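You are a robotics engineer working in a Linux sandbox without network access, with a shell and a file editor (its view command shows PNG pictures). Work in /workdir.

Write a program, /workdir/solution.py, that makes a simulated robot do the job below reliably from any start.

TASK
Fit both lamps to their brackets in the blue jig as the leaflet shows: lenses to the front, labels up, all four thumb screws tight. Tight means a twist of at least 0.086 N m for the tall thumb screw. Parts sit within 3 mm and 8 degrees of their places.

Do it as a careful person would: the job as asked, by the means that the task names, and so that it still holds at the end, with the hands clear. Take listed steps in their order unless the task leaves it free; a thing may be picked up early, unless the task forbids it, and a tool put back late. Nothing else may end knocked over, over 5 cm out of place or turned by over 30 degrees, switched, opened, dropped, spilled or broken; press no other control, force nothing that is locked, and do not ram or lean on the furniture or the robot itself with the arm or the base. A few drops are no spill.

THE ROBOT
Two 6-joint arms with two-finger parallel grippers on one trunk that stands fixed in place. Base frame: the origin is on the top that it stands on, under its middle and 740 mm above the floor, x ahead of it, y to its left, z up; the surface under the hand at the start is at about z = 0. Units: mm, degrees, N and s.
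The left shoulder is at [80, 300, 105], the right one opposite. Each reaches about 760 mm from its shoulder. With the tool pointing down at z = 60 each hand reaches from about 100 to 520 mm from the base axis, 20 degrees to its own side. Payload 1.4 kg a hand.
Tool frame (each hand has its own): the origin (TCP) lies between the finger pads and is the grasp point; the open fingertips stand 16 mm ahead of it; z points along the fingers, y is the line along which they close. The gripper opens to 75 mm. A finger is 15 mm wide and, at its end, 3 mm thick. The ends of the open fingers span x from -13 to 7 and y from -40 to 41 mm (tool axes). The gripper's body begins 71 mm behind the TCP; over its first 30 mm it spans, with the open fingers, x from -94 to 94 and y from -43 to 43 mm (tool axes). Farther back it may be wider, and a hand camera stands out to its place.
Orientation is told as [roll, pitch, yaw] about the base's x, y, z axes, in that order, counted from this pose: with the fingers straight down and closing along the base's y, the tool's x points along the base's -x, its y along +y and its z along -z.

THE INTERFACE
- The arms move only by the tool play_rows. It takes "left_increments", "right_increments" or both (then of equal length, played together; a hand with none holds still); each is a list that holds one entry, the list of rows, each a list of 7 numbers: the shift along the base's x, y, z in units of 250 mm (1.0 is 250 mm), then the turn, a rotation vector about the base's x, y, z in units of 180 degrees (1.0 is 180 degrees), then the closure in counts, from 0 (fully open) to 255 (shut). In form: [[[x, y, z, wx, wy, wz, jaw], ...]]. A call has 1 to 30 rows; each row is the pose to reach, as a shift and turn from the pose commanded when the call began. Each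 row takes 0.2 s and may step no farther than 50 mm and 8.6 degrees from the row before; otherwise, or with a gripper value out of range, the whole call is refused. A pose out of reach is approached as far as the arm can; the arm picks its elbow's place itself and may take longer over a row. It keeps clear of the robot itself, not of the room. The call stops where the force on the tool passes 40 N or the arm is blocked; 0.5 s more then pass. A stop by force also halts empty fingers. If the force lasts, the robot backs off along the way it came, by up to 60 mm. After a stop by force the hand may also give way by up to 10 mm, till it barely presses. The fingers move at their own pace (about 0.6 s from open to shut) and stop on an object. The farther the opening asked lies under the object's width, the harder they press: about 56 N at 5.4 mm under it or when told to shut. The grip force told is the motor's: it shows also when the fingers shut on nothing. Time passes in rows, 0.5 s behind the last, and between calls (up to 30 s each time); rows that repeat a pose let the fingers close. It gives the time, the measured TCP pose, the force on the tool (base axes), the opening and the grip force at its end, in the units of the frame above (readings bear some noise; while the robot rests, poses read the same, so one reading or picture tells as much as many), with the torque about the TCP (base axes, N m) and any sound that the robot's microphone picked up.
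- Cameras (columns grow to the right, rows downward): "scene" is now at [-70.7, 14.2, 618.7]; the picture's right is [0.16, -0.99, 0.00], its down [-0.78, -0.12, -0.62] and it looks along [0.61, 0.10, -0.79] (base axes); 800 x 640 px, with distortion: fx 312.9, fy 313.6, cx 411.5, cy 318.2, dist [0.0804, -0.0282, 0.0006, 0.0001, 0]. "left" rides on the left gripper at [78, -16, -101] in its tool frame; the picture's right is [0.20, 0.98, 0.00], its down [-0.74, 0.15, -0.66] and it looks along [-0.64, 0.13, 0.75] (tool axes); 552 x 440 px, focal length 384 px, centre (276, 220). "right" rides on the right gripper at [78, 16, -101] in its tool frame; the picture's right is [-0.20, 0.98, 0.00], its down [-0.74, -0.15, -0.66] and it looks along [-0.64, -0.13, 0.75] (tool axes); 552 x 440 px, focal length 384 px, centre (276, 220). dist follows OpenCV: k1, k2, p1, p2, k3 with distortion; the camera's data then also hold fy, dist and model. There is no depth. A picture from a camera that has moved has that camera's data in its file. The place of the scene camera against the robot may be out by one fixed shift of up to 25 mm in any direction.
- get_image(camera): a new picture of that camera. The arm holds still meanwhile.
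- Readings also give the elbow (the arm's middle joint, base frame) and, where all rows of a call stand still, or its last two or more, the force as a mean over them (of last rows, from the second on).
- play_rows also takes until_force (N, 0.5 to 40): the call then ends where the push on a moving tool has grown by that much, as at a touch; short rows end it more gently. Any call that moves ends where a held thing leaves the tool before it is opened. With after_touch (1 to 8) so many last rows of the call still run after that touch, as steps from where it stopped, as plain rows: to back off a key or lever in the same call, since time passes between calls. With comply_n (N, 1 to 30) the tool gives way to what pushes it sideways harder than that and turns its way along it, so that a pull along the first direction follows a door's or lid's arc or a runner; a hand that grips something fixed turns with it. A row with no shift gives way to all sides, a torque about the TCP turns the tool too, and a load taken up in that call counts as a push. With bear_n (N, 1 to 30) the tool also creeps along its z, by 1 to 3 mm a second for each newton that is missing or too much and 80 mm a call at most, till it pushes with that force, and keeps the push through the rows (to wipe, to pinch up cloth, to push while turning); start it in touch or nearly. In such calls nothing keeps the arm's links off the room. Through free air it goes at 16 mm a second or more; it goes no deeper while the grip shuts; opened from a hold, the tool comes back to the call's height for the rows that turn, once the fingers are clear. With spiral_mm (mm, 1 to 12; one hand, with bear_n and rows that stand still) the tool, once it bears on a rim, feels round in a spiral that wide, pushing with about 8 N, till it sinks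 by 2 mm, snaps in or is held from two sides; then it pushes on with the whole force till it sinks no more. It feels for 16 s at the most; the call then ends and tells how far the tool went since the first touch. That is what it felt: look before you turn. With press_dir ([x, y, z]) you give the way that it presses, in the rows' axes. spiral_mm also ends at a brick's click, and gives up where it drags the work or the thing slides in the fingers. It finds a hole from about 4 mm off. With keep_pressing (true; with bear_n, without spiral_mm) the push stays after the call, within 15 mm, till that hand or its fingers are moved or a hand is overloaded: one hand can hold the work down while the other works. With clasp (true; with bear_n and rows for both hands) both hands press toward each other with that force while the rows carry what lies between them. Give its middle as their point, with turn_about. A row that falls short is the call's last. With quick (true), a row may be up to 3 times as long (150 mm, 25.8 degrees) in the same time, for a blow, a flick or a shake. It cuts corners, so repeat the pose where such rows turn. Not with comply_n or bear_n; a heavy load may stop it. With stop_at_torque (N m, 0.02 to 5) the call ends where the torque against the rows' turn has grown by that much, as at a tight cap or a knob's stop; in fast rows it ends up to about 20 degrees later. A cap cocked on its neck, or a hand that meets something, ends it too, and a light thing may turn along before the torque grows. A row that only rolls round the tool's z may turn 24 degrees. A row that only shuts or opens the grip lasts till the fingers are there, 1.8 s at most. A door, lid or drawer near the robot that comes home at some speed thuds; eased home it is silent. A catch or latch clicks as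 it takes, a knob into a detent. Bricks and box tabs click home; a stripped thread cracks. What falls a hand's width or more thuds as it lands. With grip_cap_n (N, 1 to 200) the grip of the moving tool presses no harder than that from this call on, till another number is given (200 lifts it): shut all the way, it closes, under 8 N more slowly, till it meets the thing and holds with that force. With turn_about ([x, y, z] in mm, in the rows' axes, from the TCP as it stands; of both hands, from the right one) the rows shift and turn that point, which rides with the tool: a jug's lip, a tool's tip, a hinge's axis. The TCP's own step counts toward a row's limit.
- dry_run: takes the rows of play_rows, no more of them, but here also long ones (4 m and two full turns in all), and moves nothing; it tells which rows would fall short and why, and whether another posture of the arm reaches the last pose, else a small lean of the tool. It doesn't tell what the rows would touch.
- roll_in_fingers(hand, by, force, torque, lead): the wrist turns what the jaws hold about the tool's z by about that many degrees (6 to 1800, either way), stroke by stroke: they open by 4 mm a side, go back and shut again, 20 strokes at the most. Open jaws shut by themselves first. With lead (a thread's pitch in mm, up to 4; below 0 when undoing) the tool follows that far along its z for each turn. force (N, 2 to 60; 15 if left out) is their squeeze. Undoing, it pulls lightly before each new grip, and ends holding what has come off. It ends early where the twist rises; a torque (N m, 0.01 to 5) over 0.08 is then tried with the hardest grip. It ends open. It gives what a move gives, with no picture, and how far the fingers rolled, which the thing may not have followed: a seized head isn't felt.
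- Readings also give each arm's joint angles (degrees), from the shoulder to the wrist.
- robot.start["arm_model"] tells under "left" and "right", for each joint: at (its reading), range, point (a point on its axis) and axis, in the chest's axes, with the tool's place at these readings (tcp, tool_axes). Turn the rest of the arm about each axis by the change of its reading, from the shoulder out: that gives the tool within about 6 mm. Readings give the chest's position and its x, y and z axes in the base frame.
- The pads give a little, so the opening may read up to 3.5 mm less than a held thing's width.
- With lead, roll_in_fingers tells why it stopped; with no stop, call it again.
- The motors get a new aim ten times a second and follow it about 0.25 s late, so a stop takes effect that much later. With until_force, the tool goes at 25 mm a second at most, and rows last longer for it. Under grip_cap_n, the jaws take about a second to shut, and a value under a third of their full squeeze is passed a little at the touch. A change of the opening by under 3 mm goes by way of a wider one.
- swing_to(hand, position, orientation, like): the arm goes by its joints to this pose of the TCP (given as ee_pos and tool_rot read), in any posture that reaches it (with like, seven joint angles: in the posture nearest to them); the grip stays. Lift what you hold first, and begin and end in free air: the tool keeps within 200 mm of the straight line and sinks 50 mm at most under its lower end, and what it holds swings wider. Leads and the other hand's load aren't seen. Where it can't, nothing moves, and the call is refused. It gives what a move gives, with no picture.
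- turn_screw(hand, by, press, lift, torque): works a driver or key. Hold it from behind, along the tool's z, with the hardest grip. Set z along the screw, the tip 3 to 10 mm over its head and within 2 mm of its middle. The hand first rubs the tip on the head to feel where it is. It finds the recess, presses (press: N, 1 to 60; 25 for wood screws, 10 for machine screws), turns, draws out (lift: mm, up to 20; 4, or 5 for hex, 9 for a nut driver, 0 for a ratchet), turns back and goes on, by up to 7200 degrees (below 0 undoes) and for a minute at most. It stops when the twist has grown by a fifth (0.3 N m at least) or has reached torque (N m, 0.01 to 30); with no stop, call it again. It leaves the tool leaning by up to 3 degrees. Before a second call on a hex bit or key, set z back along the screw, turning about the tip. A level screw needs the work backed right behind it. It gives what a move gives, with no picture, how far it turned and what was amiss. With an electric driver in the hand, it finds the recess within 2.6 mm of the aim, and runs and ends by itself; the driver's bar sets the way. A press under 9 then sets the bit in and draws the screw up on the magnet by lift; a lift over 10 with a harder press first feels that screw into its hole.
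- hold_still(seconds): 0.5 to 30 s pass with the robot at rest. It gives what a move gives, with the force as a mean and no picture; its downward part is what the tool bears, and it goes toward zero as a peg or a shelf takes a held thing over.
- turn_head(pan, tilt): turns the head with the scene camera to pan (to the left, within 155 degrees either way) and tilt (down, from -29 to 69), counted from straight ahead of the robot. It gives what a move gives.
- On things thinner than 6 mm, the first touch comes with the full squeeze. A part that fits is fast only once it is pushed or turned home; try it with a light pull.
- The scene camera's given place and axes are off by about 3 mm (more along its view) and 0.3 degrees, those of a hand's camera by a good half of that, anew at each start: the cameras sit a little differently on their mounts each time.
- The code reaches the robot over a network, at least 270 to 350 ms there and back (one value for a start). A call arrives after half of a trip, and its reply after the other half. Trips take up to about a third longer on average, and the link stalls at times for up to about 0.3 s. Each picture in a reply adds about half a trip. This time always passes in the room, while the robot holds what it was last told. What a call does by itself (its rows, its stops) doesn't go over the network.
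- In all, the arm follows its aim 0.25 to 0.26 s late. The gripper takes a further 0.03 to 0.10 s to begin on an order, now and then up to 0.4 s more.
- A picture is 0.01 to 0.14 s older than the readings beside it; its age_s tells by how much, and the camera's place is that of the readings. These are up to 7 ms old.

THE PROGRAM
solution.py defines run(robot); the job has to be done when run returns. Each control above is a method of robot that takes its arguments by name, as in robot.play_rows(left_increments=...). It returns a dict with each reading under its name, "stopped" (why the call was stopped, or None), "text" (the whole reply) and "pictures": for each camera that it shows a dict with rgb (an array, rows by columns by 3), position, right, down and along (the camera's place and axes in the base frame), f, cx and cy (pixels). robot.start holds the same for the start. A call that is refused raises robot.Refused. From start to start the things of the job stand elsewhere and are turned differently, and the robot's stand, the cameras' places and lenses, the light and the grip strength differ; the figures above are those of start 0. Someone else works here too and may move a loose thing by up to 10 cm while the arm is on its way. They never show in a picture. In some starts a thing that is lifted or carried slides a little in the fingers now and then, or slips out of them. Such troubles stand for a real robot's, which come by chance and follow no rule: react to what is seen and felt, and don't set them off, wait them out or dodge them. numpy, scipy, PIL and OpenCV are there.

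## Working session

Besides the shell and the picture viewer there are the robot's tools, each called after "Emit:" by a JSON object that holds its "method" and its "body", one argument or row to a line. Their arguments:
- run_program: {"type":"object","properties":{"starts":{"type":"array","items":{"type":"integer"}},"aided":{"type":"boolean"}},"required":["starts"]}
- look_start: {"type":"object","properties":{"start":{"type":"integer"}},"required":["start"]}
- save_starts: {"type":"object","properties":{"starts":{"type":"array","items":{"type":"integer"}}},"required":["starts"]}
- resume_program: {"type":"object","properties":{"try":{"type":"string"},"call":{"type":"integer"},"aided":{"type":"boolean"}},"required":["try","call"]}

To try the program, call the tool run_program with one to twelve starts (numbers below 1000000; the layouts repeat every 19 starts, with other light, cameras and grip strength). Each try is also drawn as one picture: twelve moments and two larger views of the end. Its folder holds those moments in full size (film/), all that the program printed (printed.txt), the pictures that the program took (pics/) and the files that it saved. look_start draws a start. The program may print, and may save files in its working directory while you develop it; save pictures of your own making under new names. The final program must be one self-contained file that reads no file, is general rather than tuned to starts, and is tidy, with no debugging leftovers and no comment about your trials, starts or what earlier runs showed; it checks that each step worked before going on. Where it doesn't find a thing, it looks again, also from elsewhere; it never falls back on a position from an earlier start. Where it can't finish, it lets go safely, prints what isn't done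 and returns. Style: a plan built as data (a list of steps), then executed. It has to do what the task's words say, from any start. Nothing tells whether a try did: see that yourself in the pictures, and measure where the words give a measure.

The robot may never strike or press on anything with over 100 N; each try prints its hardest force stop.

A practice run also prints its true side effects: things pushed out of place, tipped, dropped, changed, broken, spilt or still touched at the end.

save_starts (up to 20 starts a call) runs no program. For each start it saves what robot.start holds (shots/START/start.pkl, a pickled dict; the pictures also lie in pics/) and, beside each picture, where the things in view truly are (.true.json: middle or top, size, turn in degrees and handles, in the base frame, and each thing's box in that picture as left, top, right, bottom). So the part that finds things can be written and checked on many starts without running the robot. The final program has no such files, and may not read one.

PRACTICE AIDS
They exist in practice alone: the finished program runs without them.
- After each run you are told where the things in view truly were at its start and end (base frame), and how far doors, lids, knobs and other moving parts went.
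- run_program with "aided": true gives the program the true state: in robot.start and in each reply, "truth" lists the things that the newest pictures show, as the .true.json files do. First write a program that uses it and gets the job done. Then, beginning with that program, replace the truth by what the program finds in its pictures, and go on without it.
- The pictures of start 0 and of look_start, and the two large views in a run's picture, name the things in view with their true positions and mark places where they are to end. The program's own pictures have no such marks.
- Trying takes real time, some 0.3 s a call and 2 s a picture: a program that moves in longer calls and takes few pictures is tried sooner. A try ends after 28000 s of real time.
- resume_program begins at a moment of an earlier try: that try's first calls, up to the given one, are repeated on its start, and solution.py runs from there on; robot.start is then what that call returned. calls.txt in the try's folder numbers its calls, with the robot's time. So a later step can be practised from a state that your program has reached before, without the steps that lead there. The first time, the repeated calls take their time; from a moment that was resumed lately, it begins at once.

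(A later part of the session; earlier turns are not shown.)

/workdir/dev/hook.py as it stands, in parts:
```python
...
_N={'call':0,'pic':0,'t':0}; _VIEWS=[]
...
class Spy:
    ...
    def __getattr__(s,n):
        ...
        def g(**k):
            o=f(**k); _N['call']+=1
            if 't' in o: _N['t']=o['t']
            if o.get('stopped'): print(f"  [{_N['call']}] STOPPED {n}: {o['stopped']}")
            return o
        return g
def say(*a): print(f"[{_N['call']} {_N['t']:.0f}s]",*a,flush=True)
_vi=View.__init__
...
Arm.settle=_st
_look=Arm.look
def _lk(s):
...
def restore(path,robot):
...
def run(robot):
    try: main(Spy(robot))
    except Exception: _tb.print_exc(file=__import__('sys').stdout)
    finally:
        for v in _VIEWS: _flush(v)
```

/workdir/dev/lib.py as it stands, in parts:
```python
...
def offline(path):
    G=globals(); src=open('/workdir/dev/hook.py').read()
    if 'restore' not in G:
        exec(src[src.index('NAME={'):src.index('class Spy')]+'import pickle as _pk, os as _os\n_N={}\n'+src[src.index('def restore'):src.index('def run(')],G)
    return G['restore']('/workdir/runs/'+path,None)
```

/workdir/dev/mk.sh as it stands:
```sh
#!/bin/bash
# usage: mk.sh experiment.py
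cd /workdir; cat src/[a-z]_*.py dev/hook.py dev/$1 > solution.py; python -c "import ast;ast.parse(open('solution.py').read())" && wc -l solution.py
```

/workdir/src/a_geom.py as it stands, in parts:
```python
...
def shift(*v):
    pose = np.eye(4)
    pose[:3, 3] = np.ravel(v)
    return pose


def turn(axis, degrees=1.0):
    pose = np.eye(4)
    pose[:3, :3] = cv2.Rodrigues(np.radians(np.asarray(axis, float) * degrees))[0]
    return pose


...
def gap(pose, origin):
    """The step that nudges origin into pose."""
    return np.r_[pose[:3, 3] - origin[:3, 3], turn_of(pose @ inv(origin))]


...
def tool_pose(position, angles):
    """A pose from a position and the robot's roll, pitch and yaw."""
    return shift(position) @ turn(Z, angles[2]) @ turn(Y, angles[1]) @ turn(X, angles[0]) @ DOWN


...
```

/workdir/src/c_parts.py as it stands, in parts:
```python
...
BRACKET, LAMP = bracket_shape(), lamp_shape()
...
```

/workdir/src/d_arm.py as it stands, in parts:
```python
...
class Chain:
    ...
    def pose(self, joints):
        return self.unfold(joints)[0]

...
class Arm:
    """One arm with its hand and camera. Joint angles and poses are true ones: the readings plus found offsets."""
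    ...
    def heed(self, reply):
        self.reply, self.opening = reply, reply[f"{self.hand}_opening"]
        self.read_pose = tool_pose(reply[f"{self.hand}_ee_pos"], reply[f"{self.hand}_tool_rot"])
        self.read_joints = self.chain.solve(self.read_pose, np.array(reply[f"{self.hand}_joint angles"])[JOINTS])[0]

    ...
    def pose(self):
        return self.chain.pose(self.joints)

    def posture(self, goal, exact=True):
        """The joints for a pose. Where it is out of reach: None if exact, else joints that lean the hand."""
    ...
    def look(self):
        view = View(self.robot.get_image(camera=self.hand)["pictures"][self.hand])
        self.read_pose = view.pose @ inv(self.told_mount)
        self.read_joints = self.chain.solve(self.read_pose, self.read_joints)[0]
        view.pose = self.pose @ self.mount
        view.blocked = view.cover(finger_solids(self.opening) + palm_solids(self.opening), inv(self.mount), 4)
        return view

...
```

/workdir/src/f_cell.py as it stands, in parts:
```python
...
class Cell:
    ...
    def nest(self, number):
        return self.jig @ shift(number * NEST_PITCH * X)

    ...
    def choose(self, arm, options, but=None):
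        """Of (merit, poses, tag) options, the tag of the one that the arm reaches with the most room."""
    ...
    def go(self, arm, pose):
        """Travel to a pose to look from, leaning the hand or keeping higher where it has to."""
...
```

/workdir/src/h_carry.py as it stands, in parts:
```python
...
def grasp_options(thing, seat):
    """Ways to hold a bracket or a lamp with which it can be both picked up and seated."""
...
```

Emit:
{"method": "run_program", "body": {
  "starts": [6,2,11,0]
}}

```text
start 6: the program ran to its end; ended at 324 s after 135 calls; force stops 0; side effects: none; picture: runs/011_start6/film.png
truly, at the start (base frame, mm): steel lamp bracket middle [204.0, 114.0, 28.0], turned -30.0 degrees; taped spot lamp middle [398.0, 157.0, 33.0], turned -49.0 degrees; steel lamp bracket middle [295.0, 261.0, 28.0], turned -60.0 degrees; taped spot lamp middle [433.0, 304.0, 33.0], turned -97.0 degrees; tall thumb screw middle [204.0, -250.0, 17.0], turned -74.0 degrees; tall thumb screw middle [190.0, -202.0, 17.0], turned -74.0 degrees; tall thumb screw middle [177.0, -154.0, 17.0], turned -74.0 degrees; tall thumb screw middle [380.0, -156.0, 9.0], turned -161.0 degrees; leaflet middle [616.0, 135.0, 133.0], turned -92.0 degrees; screw holder middle [183.0, -178.0, 8.0], turned -74.0 degrees
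truly, at the end (base frame, mm): steel lamp bracket middle [435.0, 20.0, 90.0], turned 90.0 degrees; taped spot lamp middle [441.0, 21.0, 108.0], turned -90.0 degrees; steel lamp bracket middle [299.0, 20.0, 90.0], turned -90.0 degrees; taped spot lamp middle [305.0, 20.0, 108.0], turned -90.0 degrees; tall thumb screw middle [204.0, -250.0, 17.0], turned -74.0 degrees; tall thumb screw middle [190.0, -202.0, 17.0], turned -74.0 degrees; tall thumb screw middle [177.0, -154.0, 17.0], turned -74.0 degrees; tall thumb screw middle [380.0, -156.0, 9.0], turned -161.0 degrees; scrap tray middle [357.0, -765.0, 18.0], turned -87.0 degrees; white tray middle [57.0, 745.0, 13.0], turned -90.0 degrees; round reflector middle [277.0, -920.0, 9.0], turned -90.0 degrees; frosted lens middle [367.0, -920.0, 7.0], turned -90.0 degrees
MP share 0.87 n 291 at [394.58 151.1   71.28] moved [ 3.79  3.42 -5.28  1.42 -1.08  1.02]
[95 216s]   sight LAMP share 0.88 n 302 at [440.18  16.29 161.35] moved [ 0.06  0.02  0.06  0.16 -0.12  0.07]
[98 228s]   settle left 3 calls [-0.96 -0.51  1.67 -0.38 -0.55 -0.2 ] bias [-0.02 -0.36 -0.5  -0.35  0.07 -0.05]
[99 228s]   sight LAMP share 0.79 n 267 at [439.81  13.51 148.55] moved [-0.01  0.01 -0.15  0.09  0.23  0.24]
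[99 228s]   sight NEST share 0.63 n 7 at [438.29  14.18  60.93] moved [ 0.54  1.   -0.61 -0.01  0.    0.02]
[102 239s]   settle left 3 calls [-0.2   0.19 -0.54 -0.09 -0.23 -0.08] bias [ 0.01 -0.36 -0.54 -0.45  0.13  0.04]
[109 253s]   sight NEST share 0.96 n 91 at [438.51  13.17  61.44] moved [ 0.76 -0.01 -0.1  -0.08  0.22  0.01]
[109 253s]   sight LAMP share 0.79 n 180 at [441.52  15.05 108.24] moved [ 2.83  1.82  0.8   1.42 -5.17  1.23]
[109 253s] seated [ 2.8   1.86  0.81  1.49 -5.15  1.23]
[109 253s] checkpoint 
[111 258s]   sight LAMP share 0.88 n 260 at [434.29 301.02  33.65] moved [ 0.58 -0.92  0.35  0.27 -0.94 -7.08]
[113 267s]   settle left 2 calls [ 1.41  0.39  0.34 -0.01 -0.31  0.02] bias [ 0.01 -0.39 -0.29 -0.1   0.   -0.03]
[114 267s]   sight LAMP share 0.85 n 303 at [434.27 300.46  33.62] moved [-0.02 -0.56 -0.03 -0.13  0.   -1.05]
[116 275s]   settle left 2 calls [ 0.64 -0.66  0.1   0.07 -0.06 -0.06] bias [-0.07 -0.3  -0.25 -0.   -0.06 -0.09]
[120 282s]   sight LAMP share 0.67 n 243 at [434.57 300.47  72.58] moved [-0.58  0.46 -7.76  0.76  8.12  0.39]
[122 287s]   sight LAMP share 0.57 n 188 at [297.04  15.2  161.83] moved [-1.52  0.21  0.5   0.29  0.95  0.08]
[122 287s]   sight LAMP share 0.76 n 262 at [296.71  15.1  161.45] moved [-1.85  0.11  0.12 -0.6  -7.72 -0.34]
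[125 299s]   settle left 3 calls [ 0.57 -0.67  1.02 -0.38 -0.35  0.06] bias [-0.03 -0.39 -0.2  -0.19  0.05 -0.1 ]
[126 299s]   sight LAMP share 0.82 n 248 at [303.33  14.19 148.91] moved [-1.15 -0.11  0.39 -0.14  1.12 -0.7 ]
[126 299s]   sight NEST share 0.61 n 12 at [302.41  15.92  61.31] moved [ 0.35  0.7  -0.23  0.   -0.    0.  ]
[127 303s]   settle left 1 calls [-0.04  0.28 -0.06  0.11  0.04 -0.15] bias [-0.03 -0.41 -0.18 -0.23  0.04 -0.02]
[134 318s]   sight NEST share 0.96 n 87 at [302.78  15.55  61.34] moved [ 0.71  0.33 -0.21 -0.1   0.1   0.07]
[134 318s]   sight LAMP share 0.83 n 172 at [301.45  15.59 109.13] moved [-1.41 -0.04  1.79 -0.07 -1.09  0.43]
[134 318s] seated [-1.41 -0.06  1.79 -0.06 -1.09  0.43]
[134 318s] checkpoint 
[135 324s] checkpoint

start 2: the program ran to its end; ended at 356 s after 141 calls; force stops 0; side effects: none; picture: runs/011_start2/film.png
truly, at the start (base frame, mm): steel lamp bracket middle [198.0, -2.0, 28.0], turned -76.0 degrees; taped spot lamp middle [375.0, 105.0, 33.0], turned -104.0 degrees; steel lamp bracket middle [171.0, 203.0, 28.0], turned -35.0 degrees; taped spot lamp middle [417.0, 205.0, 33.0], turned -132.0 degrees; tall thumb screw middle [392.0, -382.0, 17.0], turned -60.0 degrees; tall thumb screw middle [367.0, -339.0, 17.0], turned -60.0 degrees; tall thumb screw middle [342.0, -296.0, 17.0], turned -60.0 degrees; tall thumb screw middle [316.0, -252.0, 17.0], turned -60.0 degrees; screw holder middle [354.0, -317.0, 8.0], turned -60.0 degrees; leaflet middle [597.0, -113.0, 133.0], turned -92.0 degrees
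truly, at the end (base frame, mm): steel lamp bracket middle [435.0, -80.0, 90.0], turned -90.0 degrees; taped spot lamp middle [441.0, -80.0, 108.0], turned -90.0 degrees; steel lamp bracket middle [299.0, -80.0, 90.0], turned 90.0 degrees; taped spot lamp middle [305.0, -80.0, 108.0], turned -90.0 degrees; tall thumb screw middle [392.0, -382.0, 17.0], turned -60.0 degrees; tall thumb screw middle [367.0, -339.0, 17.0], turned -60.0 degrees; tall thumb screw middle [342.0, -296.0, 17.0], turned -60.0 degrees; tall thumb screw middle [316.0, -252.0, 17.0], turned -60.0 degrees; white tray middle [57.0, 645.0, 13.0], turned -90.0 degrees; screw holder middle [354.0, -317.0, 8.0], turned -60.0 degrees; scrap tray middle [357.0, -865.0, 18.0], turned -87.0 degrees
settle left 1 calls [-0.48 -0.2  -1.16  0.12  0.04 -0.17] bias [-0.09 -0.12 -0.12 -0.13  0.13  0.08]
[96 229s]   sight LAMP share 0.71 n 208 at [360.8  112.81  73.75] moved [ 2.38 -0.72 -1.17  0.06 -0.49  2.06]
[98 235s]   sight LAMP share 0.74 n 215 at [430.9  -77.5  162.41] moved [ 0.22  0.15 -0.12  0.17  0.13  0.46]
[101 246s]   settle left 3 calls [-0.08 -0.11 -8.25  0.67  0.71 -0.06] bias [ 0.01 -1.08 -0.06 -0.86  0.58 -0.01]
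[102 246s]   sight LAMP share 0.71 n 202 at [432.27 -77.86 140.9 ] moved [ 0.43  0.27 -0.15  0.25  0.04  0.62]
[102 246s]   sight NEST share 0.00 n 0 at [432.08 -79.01  63.85] moved [ 1.19  0.17  1.4   0.02 -0.03 -0.01]
[105 258s]   settle left 3 calls [ 0.73 -0.26 -2.81  0.46  0.37 -0.22] bias [ 0.12 -1.26  0.54 -1.16  0.71  0.16]
[112 271s]   sight NEST share 0.96 n 98 at [431.04 -78.74  64.51] moved [ 0.15  0.44  2.06 -0.11  0.29  0.13]
[112 271s]   sight LAMP share 0.65 n 122 at [429.86 -78.82 110.16] moved [-1.41 -0.17 -0.35 -0.12 -3.07  0.03]
[112 271s] seated [-1.4  -0.18 -0.36 -0.1  -3.07  0.02]
[112 271s] checkpoint 
[114 277s]   sight LAMP share 0.90 n 250 at [406.64 212.09  32.21] moved [ 5.17 -5.   -1.09 -0.23 -0.72 -1.46]
[116 286s]   settle left 2 calls [ 1.43  0.3   1.44  0.34 -0.72  0.22] bias [-0.03 -0.4  -0.06 -0.25  0.02 -0.07]
[117 286s]   sight LAMP share 0.87 n 277 at [406.37 211.35  32.5 ] moved [-0.27 -0.74  0.29  0.05 -0.21 -1.  ]
[119 294s]   settle left 2 calls [ 0.32 -0.    0.05  0.06 -0.21  0.11] bias [-0.02 -0.07 -0.32 -0.06 -0.08 -0.05]
[123 301s]   sight LAMP share 0.80 n 288 at [403.09 211.49  73.89] moved [ 0.28 -1.15 -4.45 -0.58  0.69  0.63]
[125 307s]   sight LAMP share 0.79 n 278 at [293.04 -83.35 163.82] moved [-0.1  -0.07 -0.02 -0.1   0.1  -0.24]
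[128 319s]   settle left 3 calls [ 0.68 -0.4  -3.51 -0.16  0.18 -0.27] bias [ 0.13 -1.   -0.08 -0.39  0.57  0.1 ]
[129 319s]   sight LAMP share 0.69 n 212 at [296.4  -78.72 146.11] moved [-0.41  0.01 -0.02  0.14  0.44 -0.18]
[129 319s]   sight NEST share 0.00 n 0 at [295.19 -78.13  62.45] moved [ 0.  0. -0.  0.  0.  0.]
[132 330s]   settle left 3 calls [ 0.96 -0.11  5.69 -1.08 -0.56 -0.14] bias [ 0.12 -0.59  0.29 -0.49  0.61  0.16]
[140 349s]   sight NEST share 0.96 n 93 at [296.38 -78.76  65.45] moved [ 1.19 -0.63  3.   -0.14  0.25  0.02]
[140 349s]   sight LAMP share 0.68 n 138 at [297.29 -78.35 114.46] moved [ 0.71  0.3   3.    0.13 -7.11  0.46]
[140 349s] seated [ 0.69  0.29  3.01  0.18 -7.11  0.44]
[140 349s] checkpoint 
[141 356s] checkpoint

start 11: the program ran to its end; ended at 122 s after 52 calls; force stops 0; side effects: none; picture: runs/011_start11/film.png
truly, at the start (base frame, mm): steel lamp bracket middle [175.0, 233.0, 28.0], turned -64.0 degrees; taped spot lamp middle [387.0, 261.0, 33.0], turned -95.0 degrees; steel lamp bracket middle [204.0, 377.0, 28.0], turned -66.0 degrees; taped spot lamp middle [464.0, 387.0, 33.0], turned -55.0 degrees; tall thumb screw middle [204.0, -105.0, 17.0], turned -59.0 degrees; tall thumb screw middle [178.0, -62.0, 17.0], turned -59.0 degrees; tall thumb screw middle [153.0, -18.0, 17.0], turned -59.0 degrees; tall thumb screw middle [336.0, -32.0, 9.0], turned 169.0 degrees; leaflet middle [625.0, 191.0, 133.0], turned -92.0 degrees; screw holder middle [166.0, -40.0, 8.0], turned -59.0 degrees
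truly, at the end (base frame, mm): steel lamp bracket middle [175.0, 233.0, 28.0], turned -64.0 degrees; taped spot lamp middle [387.0, 261.0, 33.0], turned -95.0 degrees; steel lamp bracket middle [204.0, 377.0, 28.0], turned -66.0 degrees; taped spot lamp middle [464.0, 387.0, 33.0], turned -55.0 degrees; tall thumb screw middle [204.0, -105.0, 17.0], turned -59.0 degrees; tall thumb screw middle [178.0, -62.0, 17.0], turned -59.0 degrees; tall thumb screw middle [153.0, -18.0, 17.0], turned -59.0 degrees; tall thumb screw middle [336.0, -32.0, 9.0], turned 169.0 degrees; scrap tray middle [357.0, -665.0, 18.0], turned -87.0 degrees; screw holder middle [166.0, -40.0, 8.0], turned -59.0 degrees; round reflector middle [277.0, -820.0, 9.0], turned -90.0 degrees; frosted lens middle [367.0, -820.0, 7.0], turned -90.0 degrees
CKET [163.34 244.51   0.  ] head 30 lean 0 False 0.77
[14 22s]     LAMP [449.93 396.9   33.3 ] head 40 lean 0 False 0.77
[14 22s]     SCREW [320.99 -22.54  20.5 ] head 0 lean 0 False 0.77
[14 22s]     SCREW [168.21 -52.98  20.5 ] head 0 lean 0 False 0.64
[14 22s]     SCREW [142.83  -9.8   20.5 ] head 0 lean 0 False 0.63
[14 22s]     SCREW [194.09 -96.48  20.5 ] head 0 lean 0 False 0.62
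[40 92s] jig [307.77 118.29  61.67] -0.6435715647048178 [ 0.9   0.04 -0.32 -2.07  1.05 -1.76] [-0.46  0.05  0.39 -0.77  0.82  3.59] [ 21.09 -12.06  -4.9 ]
[40 92s]     LAMP [388.35 259.06  33.3 ] head 0 lean 0 False 0.8
[40 92s]     BRACKET [211.97 375.23   0.  ] head 30 lean 0 False 0.78
[40 92s]     LAMP [466.19 382.08  33.3 ] head 40 lean 0 False 0.77
[40 92s]     BRACKET [181.9  231.88   0.  ] head 30 lean 0 False 0.76
[40 92s]     SCREW [338.69 -33.96  20.5 ] head 0 lean 0 False 0.76
[40 92s]     SCREW [188.01 -64.77  20.5 ] head 0 lean 0 False 0.63
[40 92s]     SCREW [162.72 -21.95  20.5 ] head 0 lean 0 False 0.62
[40 92s]     SCREW [ 213.35 -107.95   20.5 ] head 0 lean 0 False 0.61
[40 92s] checkpoint 
[42 99s]   sight BRACKET share 0.99 n 208 at [185.29 233.86   0.26] moved [-0.14  1.68  0.26 -0.01  0.01 -5.34]
[44 102s]   settle left 2 calls [-10.79 -50.59  32.37  -2.23  -1.15   4.26] bias [-2.5 -2.5  2.5 -2.5 -2.5 -2.5]
[45 102s]   sight BRACKET share 0.94 n 182 at [185.16 234.75   0.08] moved [-0.13  0.88 -0.18  0.16  0.15  0.3 ]
[48 112s]   settle left 2 calls [-10.95 -50.88  29.55  -2.61  -0.81   4.06] bias [-2.5 -2.5  2.5 -2.5 -2.5 -2.5]
[52 121s]   sight BRACKET share 0.16 n 33 at [163.45 137.03  96.42] moved [ 1.7   0.67  1.99  0.07  0.82 -0.48]
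[52 121s]   sight BRACKET share 0.16 n 33 at [162.8  136.73  97.38] moved [ 1.05  0.37  2.95  1.17  0.7  -0.33]
Traceback (most recent call last):
  File "solution.py", line 1148, in run
    try: main(Spy(robot))
         ~~~~^^^^^^^^^^^^
  File "solution.py", line 1158, in main
    seat_part(cell,shape,n); say('seated',cell.things[-1].off); checkpoint(cell)
    ~~~~~~~~~^^^^^^^^^^^^^^
  File "solution.py", line 1041, in seat_part
    pick_up(cell, arm, thing, nest @ in_nest)
    ~~~~~~~^^^^^^^^^^^^^^^^^^^^^^^^^^^^^^^^^^
  File "solution.py", line 1009, in pick_up
    see_held(cell, arm, arm.look(), 3)
    ~~~~~~~~^^^^^^^^^^^^^^^^^^^^^^^^^^
  File "solution.py", line 1021, in see_held
    raise Trouble("the part is no longer in the fingers as it was")
<run_path>.Trouble: the part is no longer in the fingers as it was

start 0: the program ran to its end; ended at 317 s after 135 calls; force stops 0; side effects: none; picture: runs/011_start0/film.png
truly, at the start (base frame, mm): steel lamp bracket middle [269.0, 204.0, 28.0], turned 89.0 degrees; taped spot lamp middle [413.0, 151.0, 33.0], turned -68.0 degrees; steel lamp bracket middle [202.0, 192.0, 28.0], turned -62.0 degrees; taped spot lamp middle [409.0, 263.0, 33.0], turned -115.0 degrees; tall thumb screw middle [250.0, -267.0, 17.0], turned -76.0 degrees; tall thumb screw middle [237.0, -218.0, 17.0], turned -76.0 degrees; tall thumb screw middle [225.0, -170.0, 17.0], turned -76.0 degrees; tall thumb screw middle [212.0, -121.0, 17.0], turned -76.0 degrees; screw holder middle [231.0, -194.0, 8.0], turned -76.0 degrees; leaflet middle [611.0, 16.0, 133.0], turned -92.0 degrees
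truly, at the end (base frame, mm): steel lamp bracket middle [435.0, 20.0, 90.0], turned 90.0 degrees; taped spot lamp middle [441.0, 21.0, 108.0], turned -90.0 degrees; steel lamp bracket middle [335.0, 19.0, 77.0], turned -91.0 degrees; taped spot lamp middle [286.0, 26.0, 120.0], turned -116.0 degrees; tall thumb screw middle [250.0, -267.0, 17.0], turned -76.0 degrees; tall thumb screw middle [237.0, -218.0, 17.0], turned -76.0 degrees; tall thumb screw middle [225.0, -170.0, 17.0], turned -76.0 degrees; tall thumb screw middle [212.0, -121.0, 17.0], turned -76.0 degrees; scrap tray middle [357.0, -765.0, 18.0], turned -87.0 degrees; white tray middle [57.0, 745.0, 13.0], turned -90.0 degrees; round reflector middle [277.0, -920.0, 9.0], turned -90.0 degrees; frosted lens middle [367.0, -920.0, 7.0], turned -90.0 degrees; screw holder middle [231.0, -194.0, 8.0], turned -76.0 degrees
MP share 0.88 n 281 at [399.82 151.9   34.96] moved [-0.46 -0.92 -0.24 -0.04 -0.04 -0.66]
[93 213s]   settle left 1 calls [-0.61 -0.32 -0.83  0.03  0.1  -0.05] bias [-0.1  -0.18 -0.01 -0.15 -0.01 -0.15]
[97 221s]   sight LAMP share 0.80 n 235 at [396.3  155.29  73.69] moved [ 0.9   0.02  0.27  0.19 -0.8   0.7 ]
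[99 226s]   sight LAMP share 0.84 n 258 at [429.04  27.   152.52] moved [-0.2   0.1   0.24  0.28  0.17  0.23]
[102 237s]   settle left 3 calls [-0.01  0.59 -1.75  0.29  0.35 -0.07] bias [ 0.01 -0.64 -0.19 -0.63  0.23 -0.04]
[103 237s]   sight LAMP share 0.84 n 249 at [430.17  24.73 146.39] moved [ 0.14  0.04 -0.05  0.02 -0.08  0.06]
[103 237s]   sight NEST share 0.24 n 1 at [429.83  23.27  62.96] moved [ 1.26 -0.15  0.92 -0.   -0.   -0.01]
[105 245s]   settle left 2 calls [-0.39  0.21 -0.28  0.07  0.07 -0.19] bias [-0.02 -0.79 -0.09 -0.78  0.27  0.06]
[112 259s]   sight NEST share 0.95 n 95 at [429.34  22.44  63.17] moved [ 0.77 -0.97  1.13 -0.25  0.43  0.08]
[112 259s]   sight LAMP share 0.78 n 149 at [426.98  22.94 110.  ] moved [-2.71  0.3   0.84  0.27 -2.68  0.19]
[112 259s] seated [-2.72  0.32  0.82  0.24 -2.68  0.18]
[112 259s] checkpoint 
[114 264s]   sight LAMP share 0.91 n 268 at [394.74 270.05  33.78] moved [-0.03 -2.13  0.48  0.07 -0.68 -4.08]
[116 272s]   settle left 2 calls [ 1.09 -0.24  1.82  0.16 -0.65  0.12] bias [-0.06 -0.25 -0.25 -0.24 -0.01 -0.02]
[117 272s]   sight LAMP share 0.89 n 315 at [394.57 269.05  33.38] moved [-0.17 -1.   -0.4  -0.18  0.04 -0.58]
[118 276s]   settle left 1 calls [ 0.84 -0.29  0.64 -0.   -0.21  0.15] bias [-0.08 -0.23 -0.21 -0.19 -0.04 -0.12]
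[122 283s]   sight LAMP share 0.83 n 304 at [392.08 269.54  74.01] moved [-0.4  -0.35 -7.55 -0.33  1.    0.47]
[124 289s]   sight LAMP share 0.77 n 247 at [293.04  20.98 160.46] moved [-0.42  0.01 -0.14  0.15  0.78 -0.12]
[126 297s]   settle left 2 calls [ 0.77 -0.44  0.27  0.17  0.14 -0.  ] bias [-0.06 -0.56  0.11 -0.45  0.05 -0.06]
[127 297s]   sight LAMP share 0.86 n 238 at [294.13  21.63 148.75] moved [-0.16 -0.12  0.16 -0.22 -0.01 -0.34]
[127 297s]   sight NEST share 0.94 n 22 at [293.6   22.23  62.48] moved [ 0.73 -0.32  0.43  0.   -0.    0.03]
[134 311s]   sight NEST share 0.91 n 77 at [292.92  21.14  62.58] moved [ 0.04 -1.42  0.54 -0.01 -0.03 -0.14]
[134 311s]   sight LAMP share 0.19 n 41 at [295.07  20.49 109.8 ] moved [ 2.17 -0.65  1.22 -1.49  0.46 -1.11]
[134 311s] seated [ 2.17 -0.66  1.22 -1.49  0.47 -1.11]
[134 311s] checkpoint 
[135 317s] checkpoint
```

```bash
cd /workdir; sed -n '22,48p' runs/011_start0/printed.txt | cut -c1-150; sed -n 41,52p runs/011_start11/calls.txt; cd dev; python dv.py 011_start0 | cut -c1-300
```

```text
[44 104s]   sight BRACKET share 0.92 n 197 at [261.41 207.76  -1.26] moved [-0.52  1.05 -0.16 -0.07  0.21 -0.17]
[46 109s]   settle left 1 calls [-0.07 -0.24 -0.76 -0.04  0.12 -0.03] bias [-0.06 -0.26 -0.23  0.01 -0.08 -0.15]
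[50 115s]   sight BRACKET share 0.91 n 196 at [258.71 207.94  44.42] moved [-1.43 -0.   -2.48  0.39  1.04  0.02]
[52 120s]   sight BRACKET share 0.83 n 180 at [426.63  23.28 105.13] moved [-0.02  0.01  0.08  0.03  0.26 -0.08]
[55 132s]   settle left 3 calls [-0.94 -0.26  1.7  -0.05 -0.08 -0.11] bias [-0.04 -0.11 -0.38  0.04 -0.15 -0.08]
[56 132s]   sight BRACKET share 0.75 n 160 at [425.79  23.68  75.63] moved [-0.09  0.04 -0.05 -0.26 -0.56 -0.03]
[56 132s]   sight NEST share 0.94 n 155 at [428.51  23.37  61.27] moved [-0.06 -0.04 -0.77 -0.14  0.01 -0.2 ]
[59 143s]   settle left 3 calls [-0.63 -0.05  1.25 -0.2  -0.03 -0.13] bias [ 0.   -0.07 -0.18 -0.02 -0.11  0.04]
[66 155s]   sight NEST share 0.97 n 169 at [429.89  23.51  62.43] moved [ 1.32  0.1   0.39 -0.09 -0.07  0.13]
[66 155s]   sight BRACKET share 0.75 n 118 at [430.16  23.04  62.48] moved [ 0.26 -0.47  0.05 -0.13  0.1  -0.1 ]
[66 155s] seated [ 0.26 -0.48  0.05 -0.13  0.1  -0.1 ]
[66 155s] checkpoint 
[68 159s]   sight BRACKET share 0.83 n 161 at [195.18 194.78  -0.8 ] moved [-1.11  1.25 -0.8   0.02  0.13 -1.96]
[70 167s]   settle left 2 calls [ 0.33 -0.8  -0.51  0.12  0.06 -0.18] bias [-0.16  0.02 -0.03  0.09 -0.14 -0.12]
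[71 167s]   sight BRACKET share 0.92 n 198 at [194.31 195.6   -0.43] moved [-0.86  0.83  0.37 -0.06  0.07 -0.32]
[73 171s]   settle left 1 calls [-0.57  0.33  0.06 -0.05  0.04  0.12] bias [-0.12  0.1  -0.05  0.02 -0.11 -0.15]
[77 178s]   sight BRACKET share 0.93 n 191 at [191.68 198.81  43.23] moved [0.63 0.23 0.43 0.15 0.38 0.05]
[79 182s]   sight BRACKET share 0.88 n 185 at [289.32  29.22  94.86] moved [ 0.1   0.05 -0.07  0.07  0.02 -0.22]
[80 186s]   settle left 1 calls [-0.6   0.2   0.28  0.05  0.54 -0.02] bias [-0.06 -0.03  0.14 -0.24  0.08 -0.11]
[81 186s]   sight BRACKET share 0.82 n 155 at [291.51  21.95  73.1 ] moved [ 1.43 -1.08 -1.25  0.15  0.37  0.44]
[81 186s]   sight NEST share 0.96 n 171 at [292.51  22.32  61.78] moved [-0.36 -0.23 -0.26 -0.24  0.05 -0.28]
[88 199s]   sight NEST share 0.87 n 151 at [292.79  21.73  62.47] moved [-0.09 -0.82  0.42 -0.14 -0.01 -0.02]
[88 199s]   sight BRACKET share 0.25 n 39 at [294.79  21.67  64.49] moved [ 2.   -0.05  2.03  0.66 -0.43  0.63]
[88 199s] seated [ 2.01 -0.07  2.03  0.66 -0.44  0.63]
[88 199s] checkpoint 
[90 203s]   sight LAMP share 0.89 n 257 at [400.27 152.83  35.2 ] moved [ 0.14 -2.26  1.9   0.46 -1.11  2.99]
[91 208s]   settle left 1 calls [-0.08  0.67 -2.15  0.31  0.13  0.09] bias [-0.06 -0.16  0.05 -0.17 -0.01 -0.12]
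41 98.7 s play_rows
42 99.1 s get_image
43 100.8 s play_rows
44 102.1 s play_rows
45 102.5 s get_image
46 104.2 s play_rows
47 108.8 s play_rows
48 111.5 s play_rows
49 117.9 s play_rows
50 119.2 s play_rows
51 121.0 s play_rows
52 121.3 s get_image
[0, 2, 7, 12, 14, 16, 18, 20, 22, 24, 27, 29, 31, 33, 35, 38, 40, 42, 44, 50, 52, 56, 66, 68, 71, 77, 79, 81, 88, 90, 92, 97, 99, 103, 112, 114, 117, 122, 124, 127, 134]
```

View /workdir/runs/011_start0/film.png

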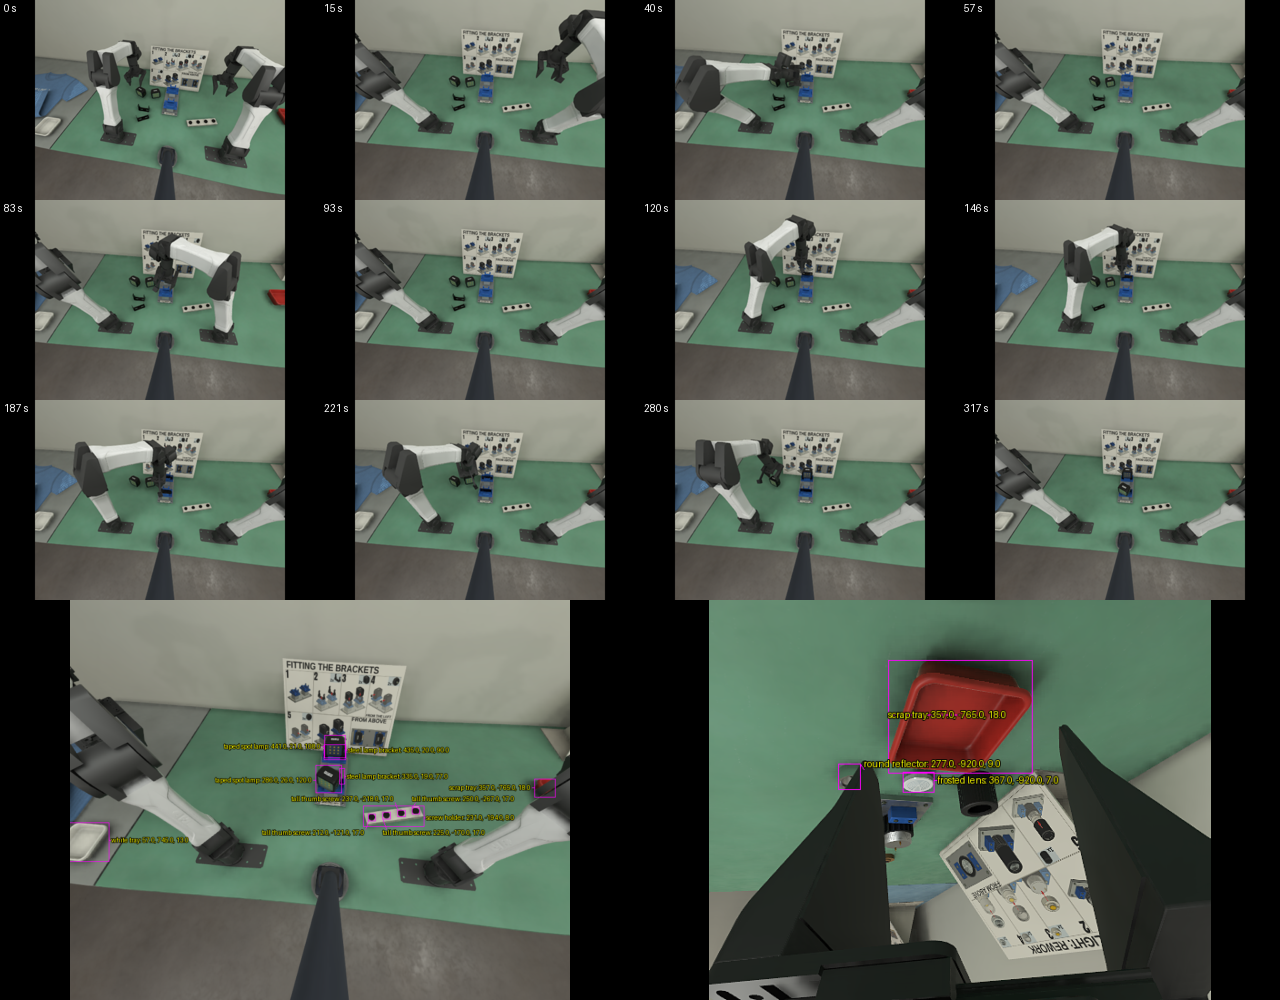

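```bash
cd /workdir/dev; python dv.py 011_start0 "[79,81,88,117,122,127]" 3 >/dev/null; sed -n 80,89p ../runs/011_start0/calls.txt
```

```text
80 186.5 s play_rows
81 186.9 s get_image
82 190.0 s play_rows
83 191.3 s play_rows
84 194.2 s play_rows
85 195.6 s play_rows
86 197.1 s play_rows
87 199.0 s play_rows
88 199.3 s get_image
89 203.4 s play_rows
```

View /tmp/a.png

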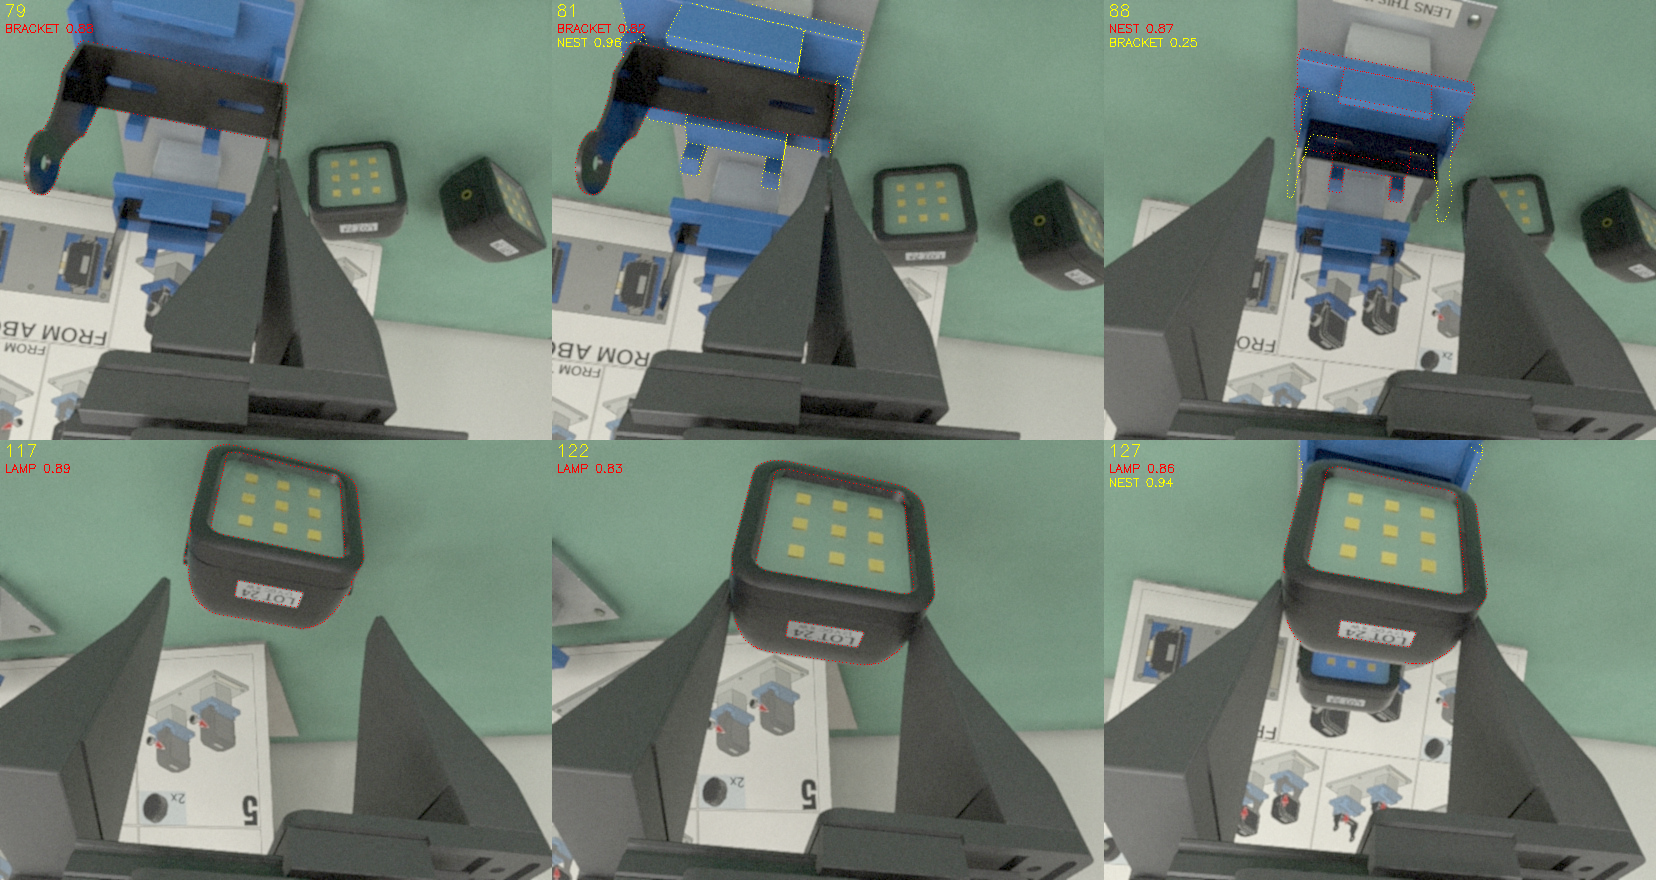

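```bash
cd /workdir; python - <<'E'
p='dev/hook.py'; s=open(p).read()
s=s.replace('''def say(*a): print(f"[{_N['call']} {_N['t']:.0f}s]",*a,flush=True)''','''_LOG=open('log.txt','w')
def say(*a): print(f"[{_N['call']} {_N['t']:.0f}s]",*a,flush=True,file=_LOG)
def tell(*a): say(*a); print(f"[{_N['call']} {_N['t']:.0f}s]",*a,flush=True)''')
s=s.replace('''            if o.get('stopped'): print(f"  [{_N['call']}] STOPPED {n}: {o['stopped']}")
''','''            if o.get('stopped'): tell(f"STOPPED {n}: {o['stopped']}")
            extra={a:b for a,b in o.items() if not a.startswith(('left_','right_','chest','head','right joints','left joints')) and a not in('stopped','text','t','pictures','taken')}
            if extra: say('  NOTE',n,extra)
''')
s=s.replace("_look=Arm.look",'''_play=Arm.play
def _pl(s,path,*a,**k):
    try: _play(s,path,*a,**k)
    finally: say('    play',s.hand[0],len(path),'at',s.pose[:3,3],'q-cmd',s.joints-path[-1]+s.bias,'open',s.opening,s.reply[s.hand+'_gripper_force'],'F',s.reply[s.hand+'_wrist_force'])
Arm.play=_pl
_ease=Arm.ease
def _ea(s,goal,*a,**k):
    o=_ease(s,goal,*a,**k); say('  ease',s.hand,gap(s.pose,goal)); return o
Arm.ease=_ea
_look=Arm.look''')
s=s.replace("except Exception: _tb.print_exc(file=__import__('sys').stdout)","except Exception: tell(_tb.format_exc()[-700:])")
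open(p,'w').write(s)
E
cat > dev/x4.py <<'E'
def main(robot):
    cell=restore('/workdir/runs/011_start0/ck/0066.pkl',robot); _N['call']=82; arm=cell.left
    print(robot.start['text'][:900])
    arm.heed(robot.start); arm.look(); say(arm.pose[:3,3])
    robot.play_rows(left_increments=[[[0]*6+[200]]]); arm.look()
    arm.heed(robot.hold_still(seconds=1)); say(arm.pose[:3,3],arm.opening); arm.look()
E
dev/mk.sh x4.py
```

```text
1170 solution.py
```

Emit:
{"method": "resume_program", "body": {
  "try": "011_start0",
  "call": 82
}}

```text
start 0: the program ran to its end; ended at 195 s after 5 calls; force stops 0; side effects: none; picture: runs/012_start0/film.png
truly, at the start (base frame, mm): steel lamp bracket middle [269.0, 204.0, 28.0], turned 89.0 degrees; taped spot lamp middle [413.0, 151.0, 33.0], turned -68.0 degrees; steel lamp bracket middle [202.0, 192.0, 28.0], turned -62.0 degrees; taped spot lamp middle [409.0, 263.0, 33.0], turned -115.0 degrees; tall thumb screw middle [250.0, -267.0, 17.0], turned -76.0 degrees; tall thumb screw middle [237.0, -218.0, 17.0], turned -76.0 degrees; tall thumb screw middle [225.0, -170.0, 17.0], turned -76.0 degrees; tall thumb screw middle [212.0, -121.0, 17.0], turned -76.0 degrees; screw holder middle [231.0, -194.0, 8.0], turned -76.0 degrees; leaflet middle [611.0, 16.0, 133.0], turned -92.0 degrees
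truly, at the end (base frame, mm): steel lamp bracket middle [435.0, 20.0, 90.0], turned 90.0 degrees; taped spot lamp middle [413.0, 151.0, 33.0], turned -68.0 degrees; steel lamp bracket middle [337.0, 20.0, 77.0], turned -90.0 degrees; taped spot lamp middle [409.0, 263.0, 33.0], turned -115.0 degrees; tall thumb screw middle [250.0, -267.0, 17.0], turned -76.0 degrees; tall thumb screw middle [237.0, -218.0, 17.0], turned -76.0 degrees; tall thumb screw middle [225.0, -170.0, 17.0], turned -76.0 degrees; tall thumb screw middle [212.0, -121.0, 17.0], turned -76.0 degrees; scrap tray middle [357.0, -765.0, 18.0], turned -87.0 degrees; screw holder middle [231.0, -194.0, 8.0], turned -76.0 degrees; leaflet middle [611.0, 16.0, 133.0], turned -92.0 degrees; round reflector middle [277.0, -920.0, 9.0], turned -90.0 degrees; frosted lens middle [367.0, -920.0, 7.0], turned -90.0 degrees
t: 190.0
left_ee_pos: [287.8, 50.5, 124.7]
left_tool_rot: [-5.7, -16.3, 2.6]
left_wrist_force: [0.7, 0.7, 7.6]
left_ft_torque: [0.0, 0.14, 0.02]
left_opening: 0.9
left_gripper_force: 56.1
left_joint angles: [46.3, 6.8, 0.0, 96.9, 61.2, 98.3, 46.9]
left_elbow: [95.0, 263.0, 367.0]
right_ee_pos: [262.8, -594.4, 199.0]
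right_tool_rot: [0.2, -27.3, -55.0]
right_wrist_force: [-0.2, -0.6, -0.1]
right_ft_torque: [-0.01, 0.02, -0.04]
right_opening: 75.0
right_gripper_force: 0.1
right_joint angles: [-55.6, 4.9, 0.0, 84.1, 63.8, 89.5, -0.5]
right_elbow: [84.1, -335.2, 368.0]
left joints allow a turn about the tool's z of: [170.0, -70.0]
chest position: [0.0, 0.0, 105.1]
chest axes: [[1.0, 0.0, 0.0001], [0.0, 1.0, 0.0], [-0.0001, 0.0, 1.0]]
head pan, tilt: [5.0, 58.0]
```

```bash
cd /workdir/dev; cat ../runs/012_start0/log.txt; python dv.py 012_start0
```

```text
[83 0s] [283.98  61.81 121.19]
[86 194s] [284.89  60.8  117.15] 15.9
[83, 85, 87]
```

View /tmp/a.png

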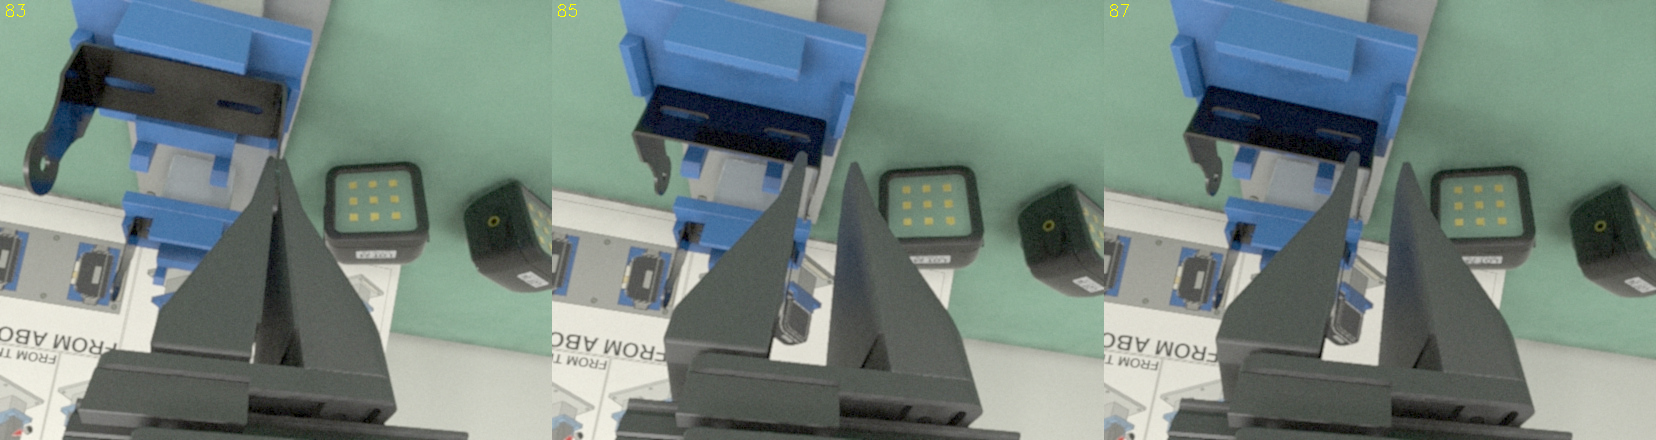

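```bash
cd /workdir
cat > dev/x4.py <<'E'
def main(robot):
    cell=restore('/workdir/runs/011_start11/ck/0040.pkl',robot); arm=cell.left
    th=min([t for t in cell.things if t.shape is BRACKET],key=lambda t:t.pose[1,3]); th.pose=shift(185,234,0)@turn(Z,25)
    flip,grasp=cell.choose(arm,grasp_options(th,cell.nest(1)),but=th); tell(flip,grasp[:3,3])
    cell.go(arm,tool_pose([260,230,160],(0,-15,0)))
    n=0
    for m,poses,(flip,g) in grasp_options(th,cell.nest(1)):
        q=arm.posture(poses[1])
        if q is None or m not in(0,-2): continue
        step=gap(arm.chain.pose(q-arm.offsets),arm.aim)
        o=robot.dry_run(left_increments=[[[*(step[:3]/250),*(step[3:]/180),0]]])
        say(m,flip,poses[1][:3,3],q,o['text'][:400]); 
    tell(list(o))
E
dev/mk.sh x4.py
```

```text
1177 solution.py
```

Emit:
{"method": "resume_program", "body": {
  "try": "011_start11",
  "call": 40
}}

```text
start 11: the program ran to its end; ended at 99 s after 8 calls; force stops 0; side effects: none; picture: runs/013_start11/film.png
truly, at the start (base frame, mm): steel lamp bracket middle [175.0, 233.0, 28.0], turned -64.0 degrees; taped spot lamp middle [387.0, 261.0, 33.0], turned -95.0 degrees; steel lamp bracket middle [204.0, 377.0, 28.0], turned -66.0 degrees; taped spot lamp middle [464.0, 387.0, 33.0], turned -55.0 degrees; tall thumb screw middle [204.0, -105.0, 17.0], turned -59.0 degrees; tall thumb screw middle [178.0, -62.0, 17.0], turned -59.0 degrees; tall thumb screw middle [153.0, -18.0, 17.0], turned -59.0 degrees; tall thumb screw middle [336.0, -32.0, 9.0], turned 169.0 degrees; leaflet middle [625.0, 191.0, 133.0], turned -92.0 degrees; screw holder middle [166.0, -40.0, 8.0], turned -59.0 degrees
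truly, at the end (base frame, mm): steel lamp bracket middle [175.0, 233.0, 28.0], turned -64.0 degrees; taped spot lamp middle [387.0, 261.0, 33.0], turned -95.0 degrees; steel lamp bracket middle [204.0, 377.0, 28.0], turned -66.0 degrees; taped spot lamp middle [464.0, 387.0, 33.0], turned -55.0 degrees; tall thumb screw middle [204.0, -105.0, 17.0], turned -59.0 degrees; tall thumb screw middle [178.0, -62.0, 17.0], turned -59.0 degrees; tall thumb screw middle [153.0, -18.0, 17.0], turned -59.0 degrees; tall thumb screw middle [336.0, -32.0, 9.0], turned 169.0 degrees; scrap tray middle [357.0, -665.0, 18.0], turned -87.0 degrees; round reflector middle [277.0, -820.0, 9.0], turned -90.0 degrees; frosted lens middle [367.0, -820.0, 7.0], turned -90.0 degrees; screw holder middle [166.0, -40.0, 8.0], turned -59.0 degrees; leaflet middle [625.0, 191.0, 133.0], turned -92.0 degrees
[40 0s] 0 [-4.14 37.25 48.45]
[48 96s] ['stopped', 'text', 'every row is in reach', 'pictures']
```

```bash
cd /workdir/dev; cut -c1-420 ../runs/013_start11/log.txt
```

```text
[40 0s] 0 [-4.14 37.25 48.45]
[41 96s]     play l 15 at [261.11 228.67 163.48] q-cmd [-0.22 -0.41 -0.44 -0.14 -0.79 -0.79] open 75.1 0.1 F [1.3, 1.6, 1.3]
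[42 96s]   NOTE dry_run {'every row is in reach': ''}
[42 96s] -2.0 0 [165.47 265.99  80.82] [  9.2  -32.97 137.26  71.57  92.81  34.11] every row is in reach
[43 96s]   NOTE dry_run {'left hand would fall short': "row 1 (row 1: the arm would meet the robot's body; short by 14.0 mm and 3.0 degrees; no clear posture reaches the last pose from here; it does with the tool turned by [26.0, 13.0, 7.0] degrees about the base axes)"}
[43 96s] -0.0 0 [158.   262.51  79.36] [ 21.04 -42.94 140.81  71.6  100.74  45.06] left hand would fall short: row 1 (row 1: the arm would meet the robot's body; short by 14.0 mm and 3.0 degrees; no clear posture reaches the last pose from here; it does with the tool turned by [26.0, 13.0, 7.0] degrees about the base axes)
[44 96s]   NOTE dry_run {'left hand would fall short': "row 1 (row 1: the arm would meet the robot's body; short by 23.0 mm and 4.0 degrees; no clear posture reaches the last pose from here)"}
[44 96s] -2.0 0 [150.87 259.19  76.5 ] [ 40.18 -49.27 143.63  74.57 112.55  62.97] left hand would fall short: row 1 (row 1: the arm would meet the robot's body; short by 23.0 mm and 4.0 degrees; no clear posture reaches the last pose from here)
[45 96s]   NOTE dry_run {'every row is in reach': ''}
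[45 96s] -2.0 0 [196.95 198.47  80.82] [ 28.53 -19.49 130.    66.51  94.02  53.43] every row is in reach
[46 96s]   NOTE dry_run {'every row is in reach': ''}
[46 96s] -0.0 0 [189.48 194.99  79.36] [ 39.15 -25.51 133.45  65.4  103.47  63.37] every row is in reach
[47 96s]   NOTE dry_run {'every row is in reach': ''}
[47 96s] -2.0 0 [182.36 191.67  76.5 ] [ 51.91 -28.4  136.21  66.16 114.3   75.62] every row is in reach
[48 96s]   NOTE dry_run {'every row is in reach': ''}
[48 96s] -2.0 180 [204.53 202.01  80.82] [  43.04  -24.01  132.75   73.13   85.36 -112.03] every row is in reach
[48 96s] ['stopped', 'text', 'every row is in reach', 'pictures']
```

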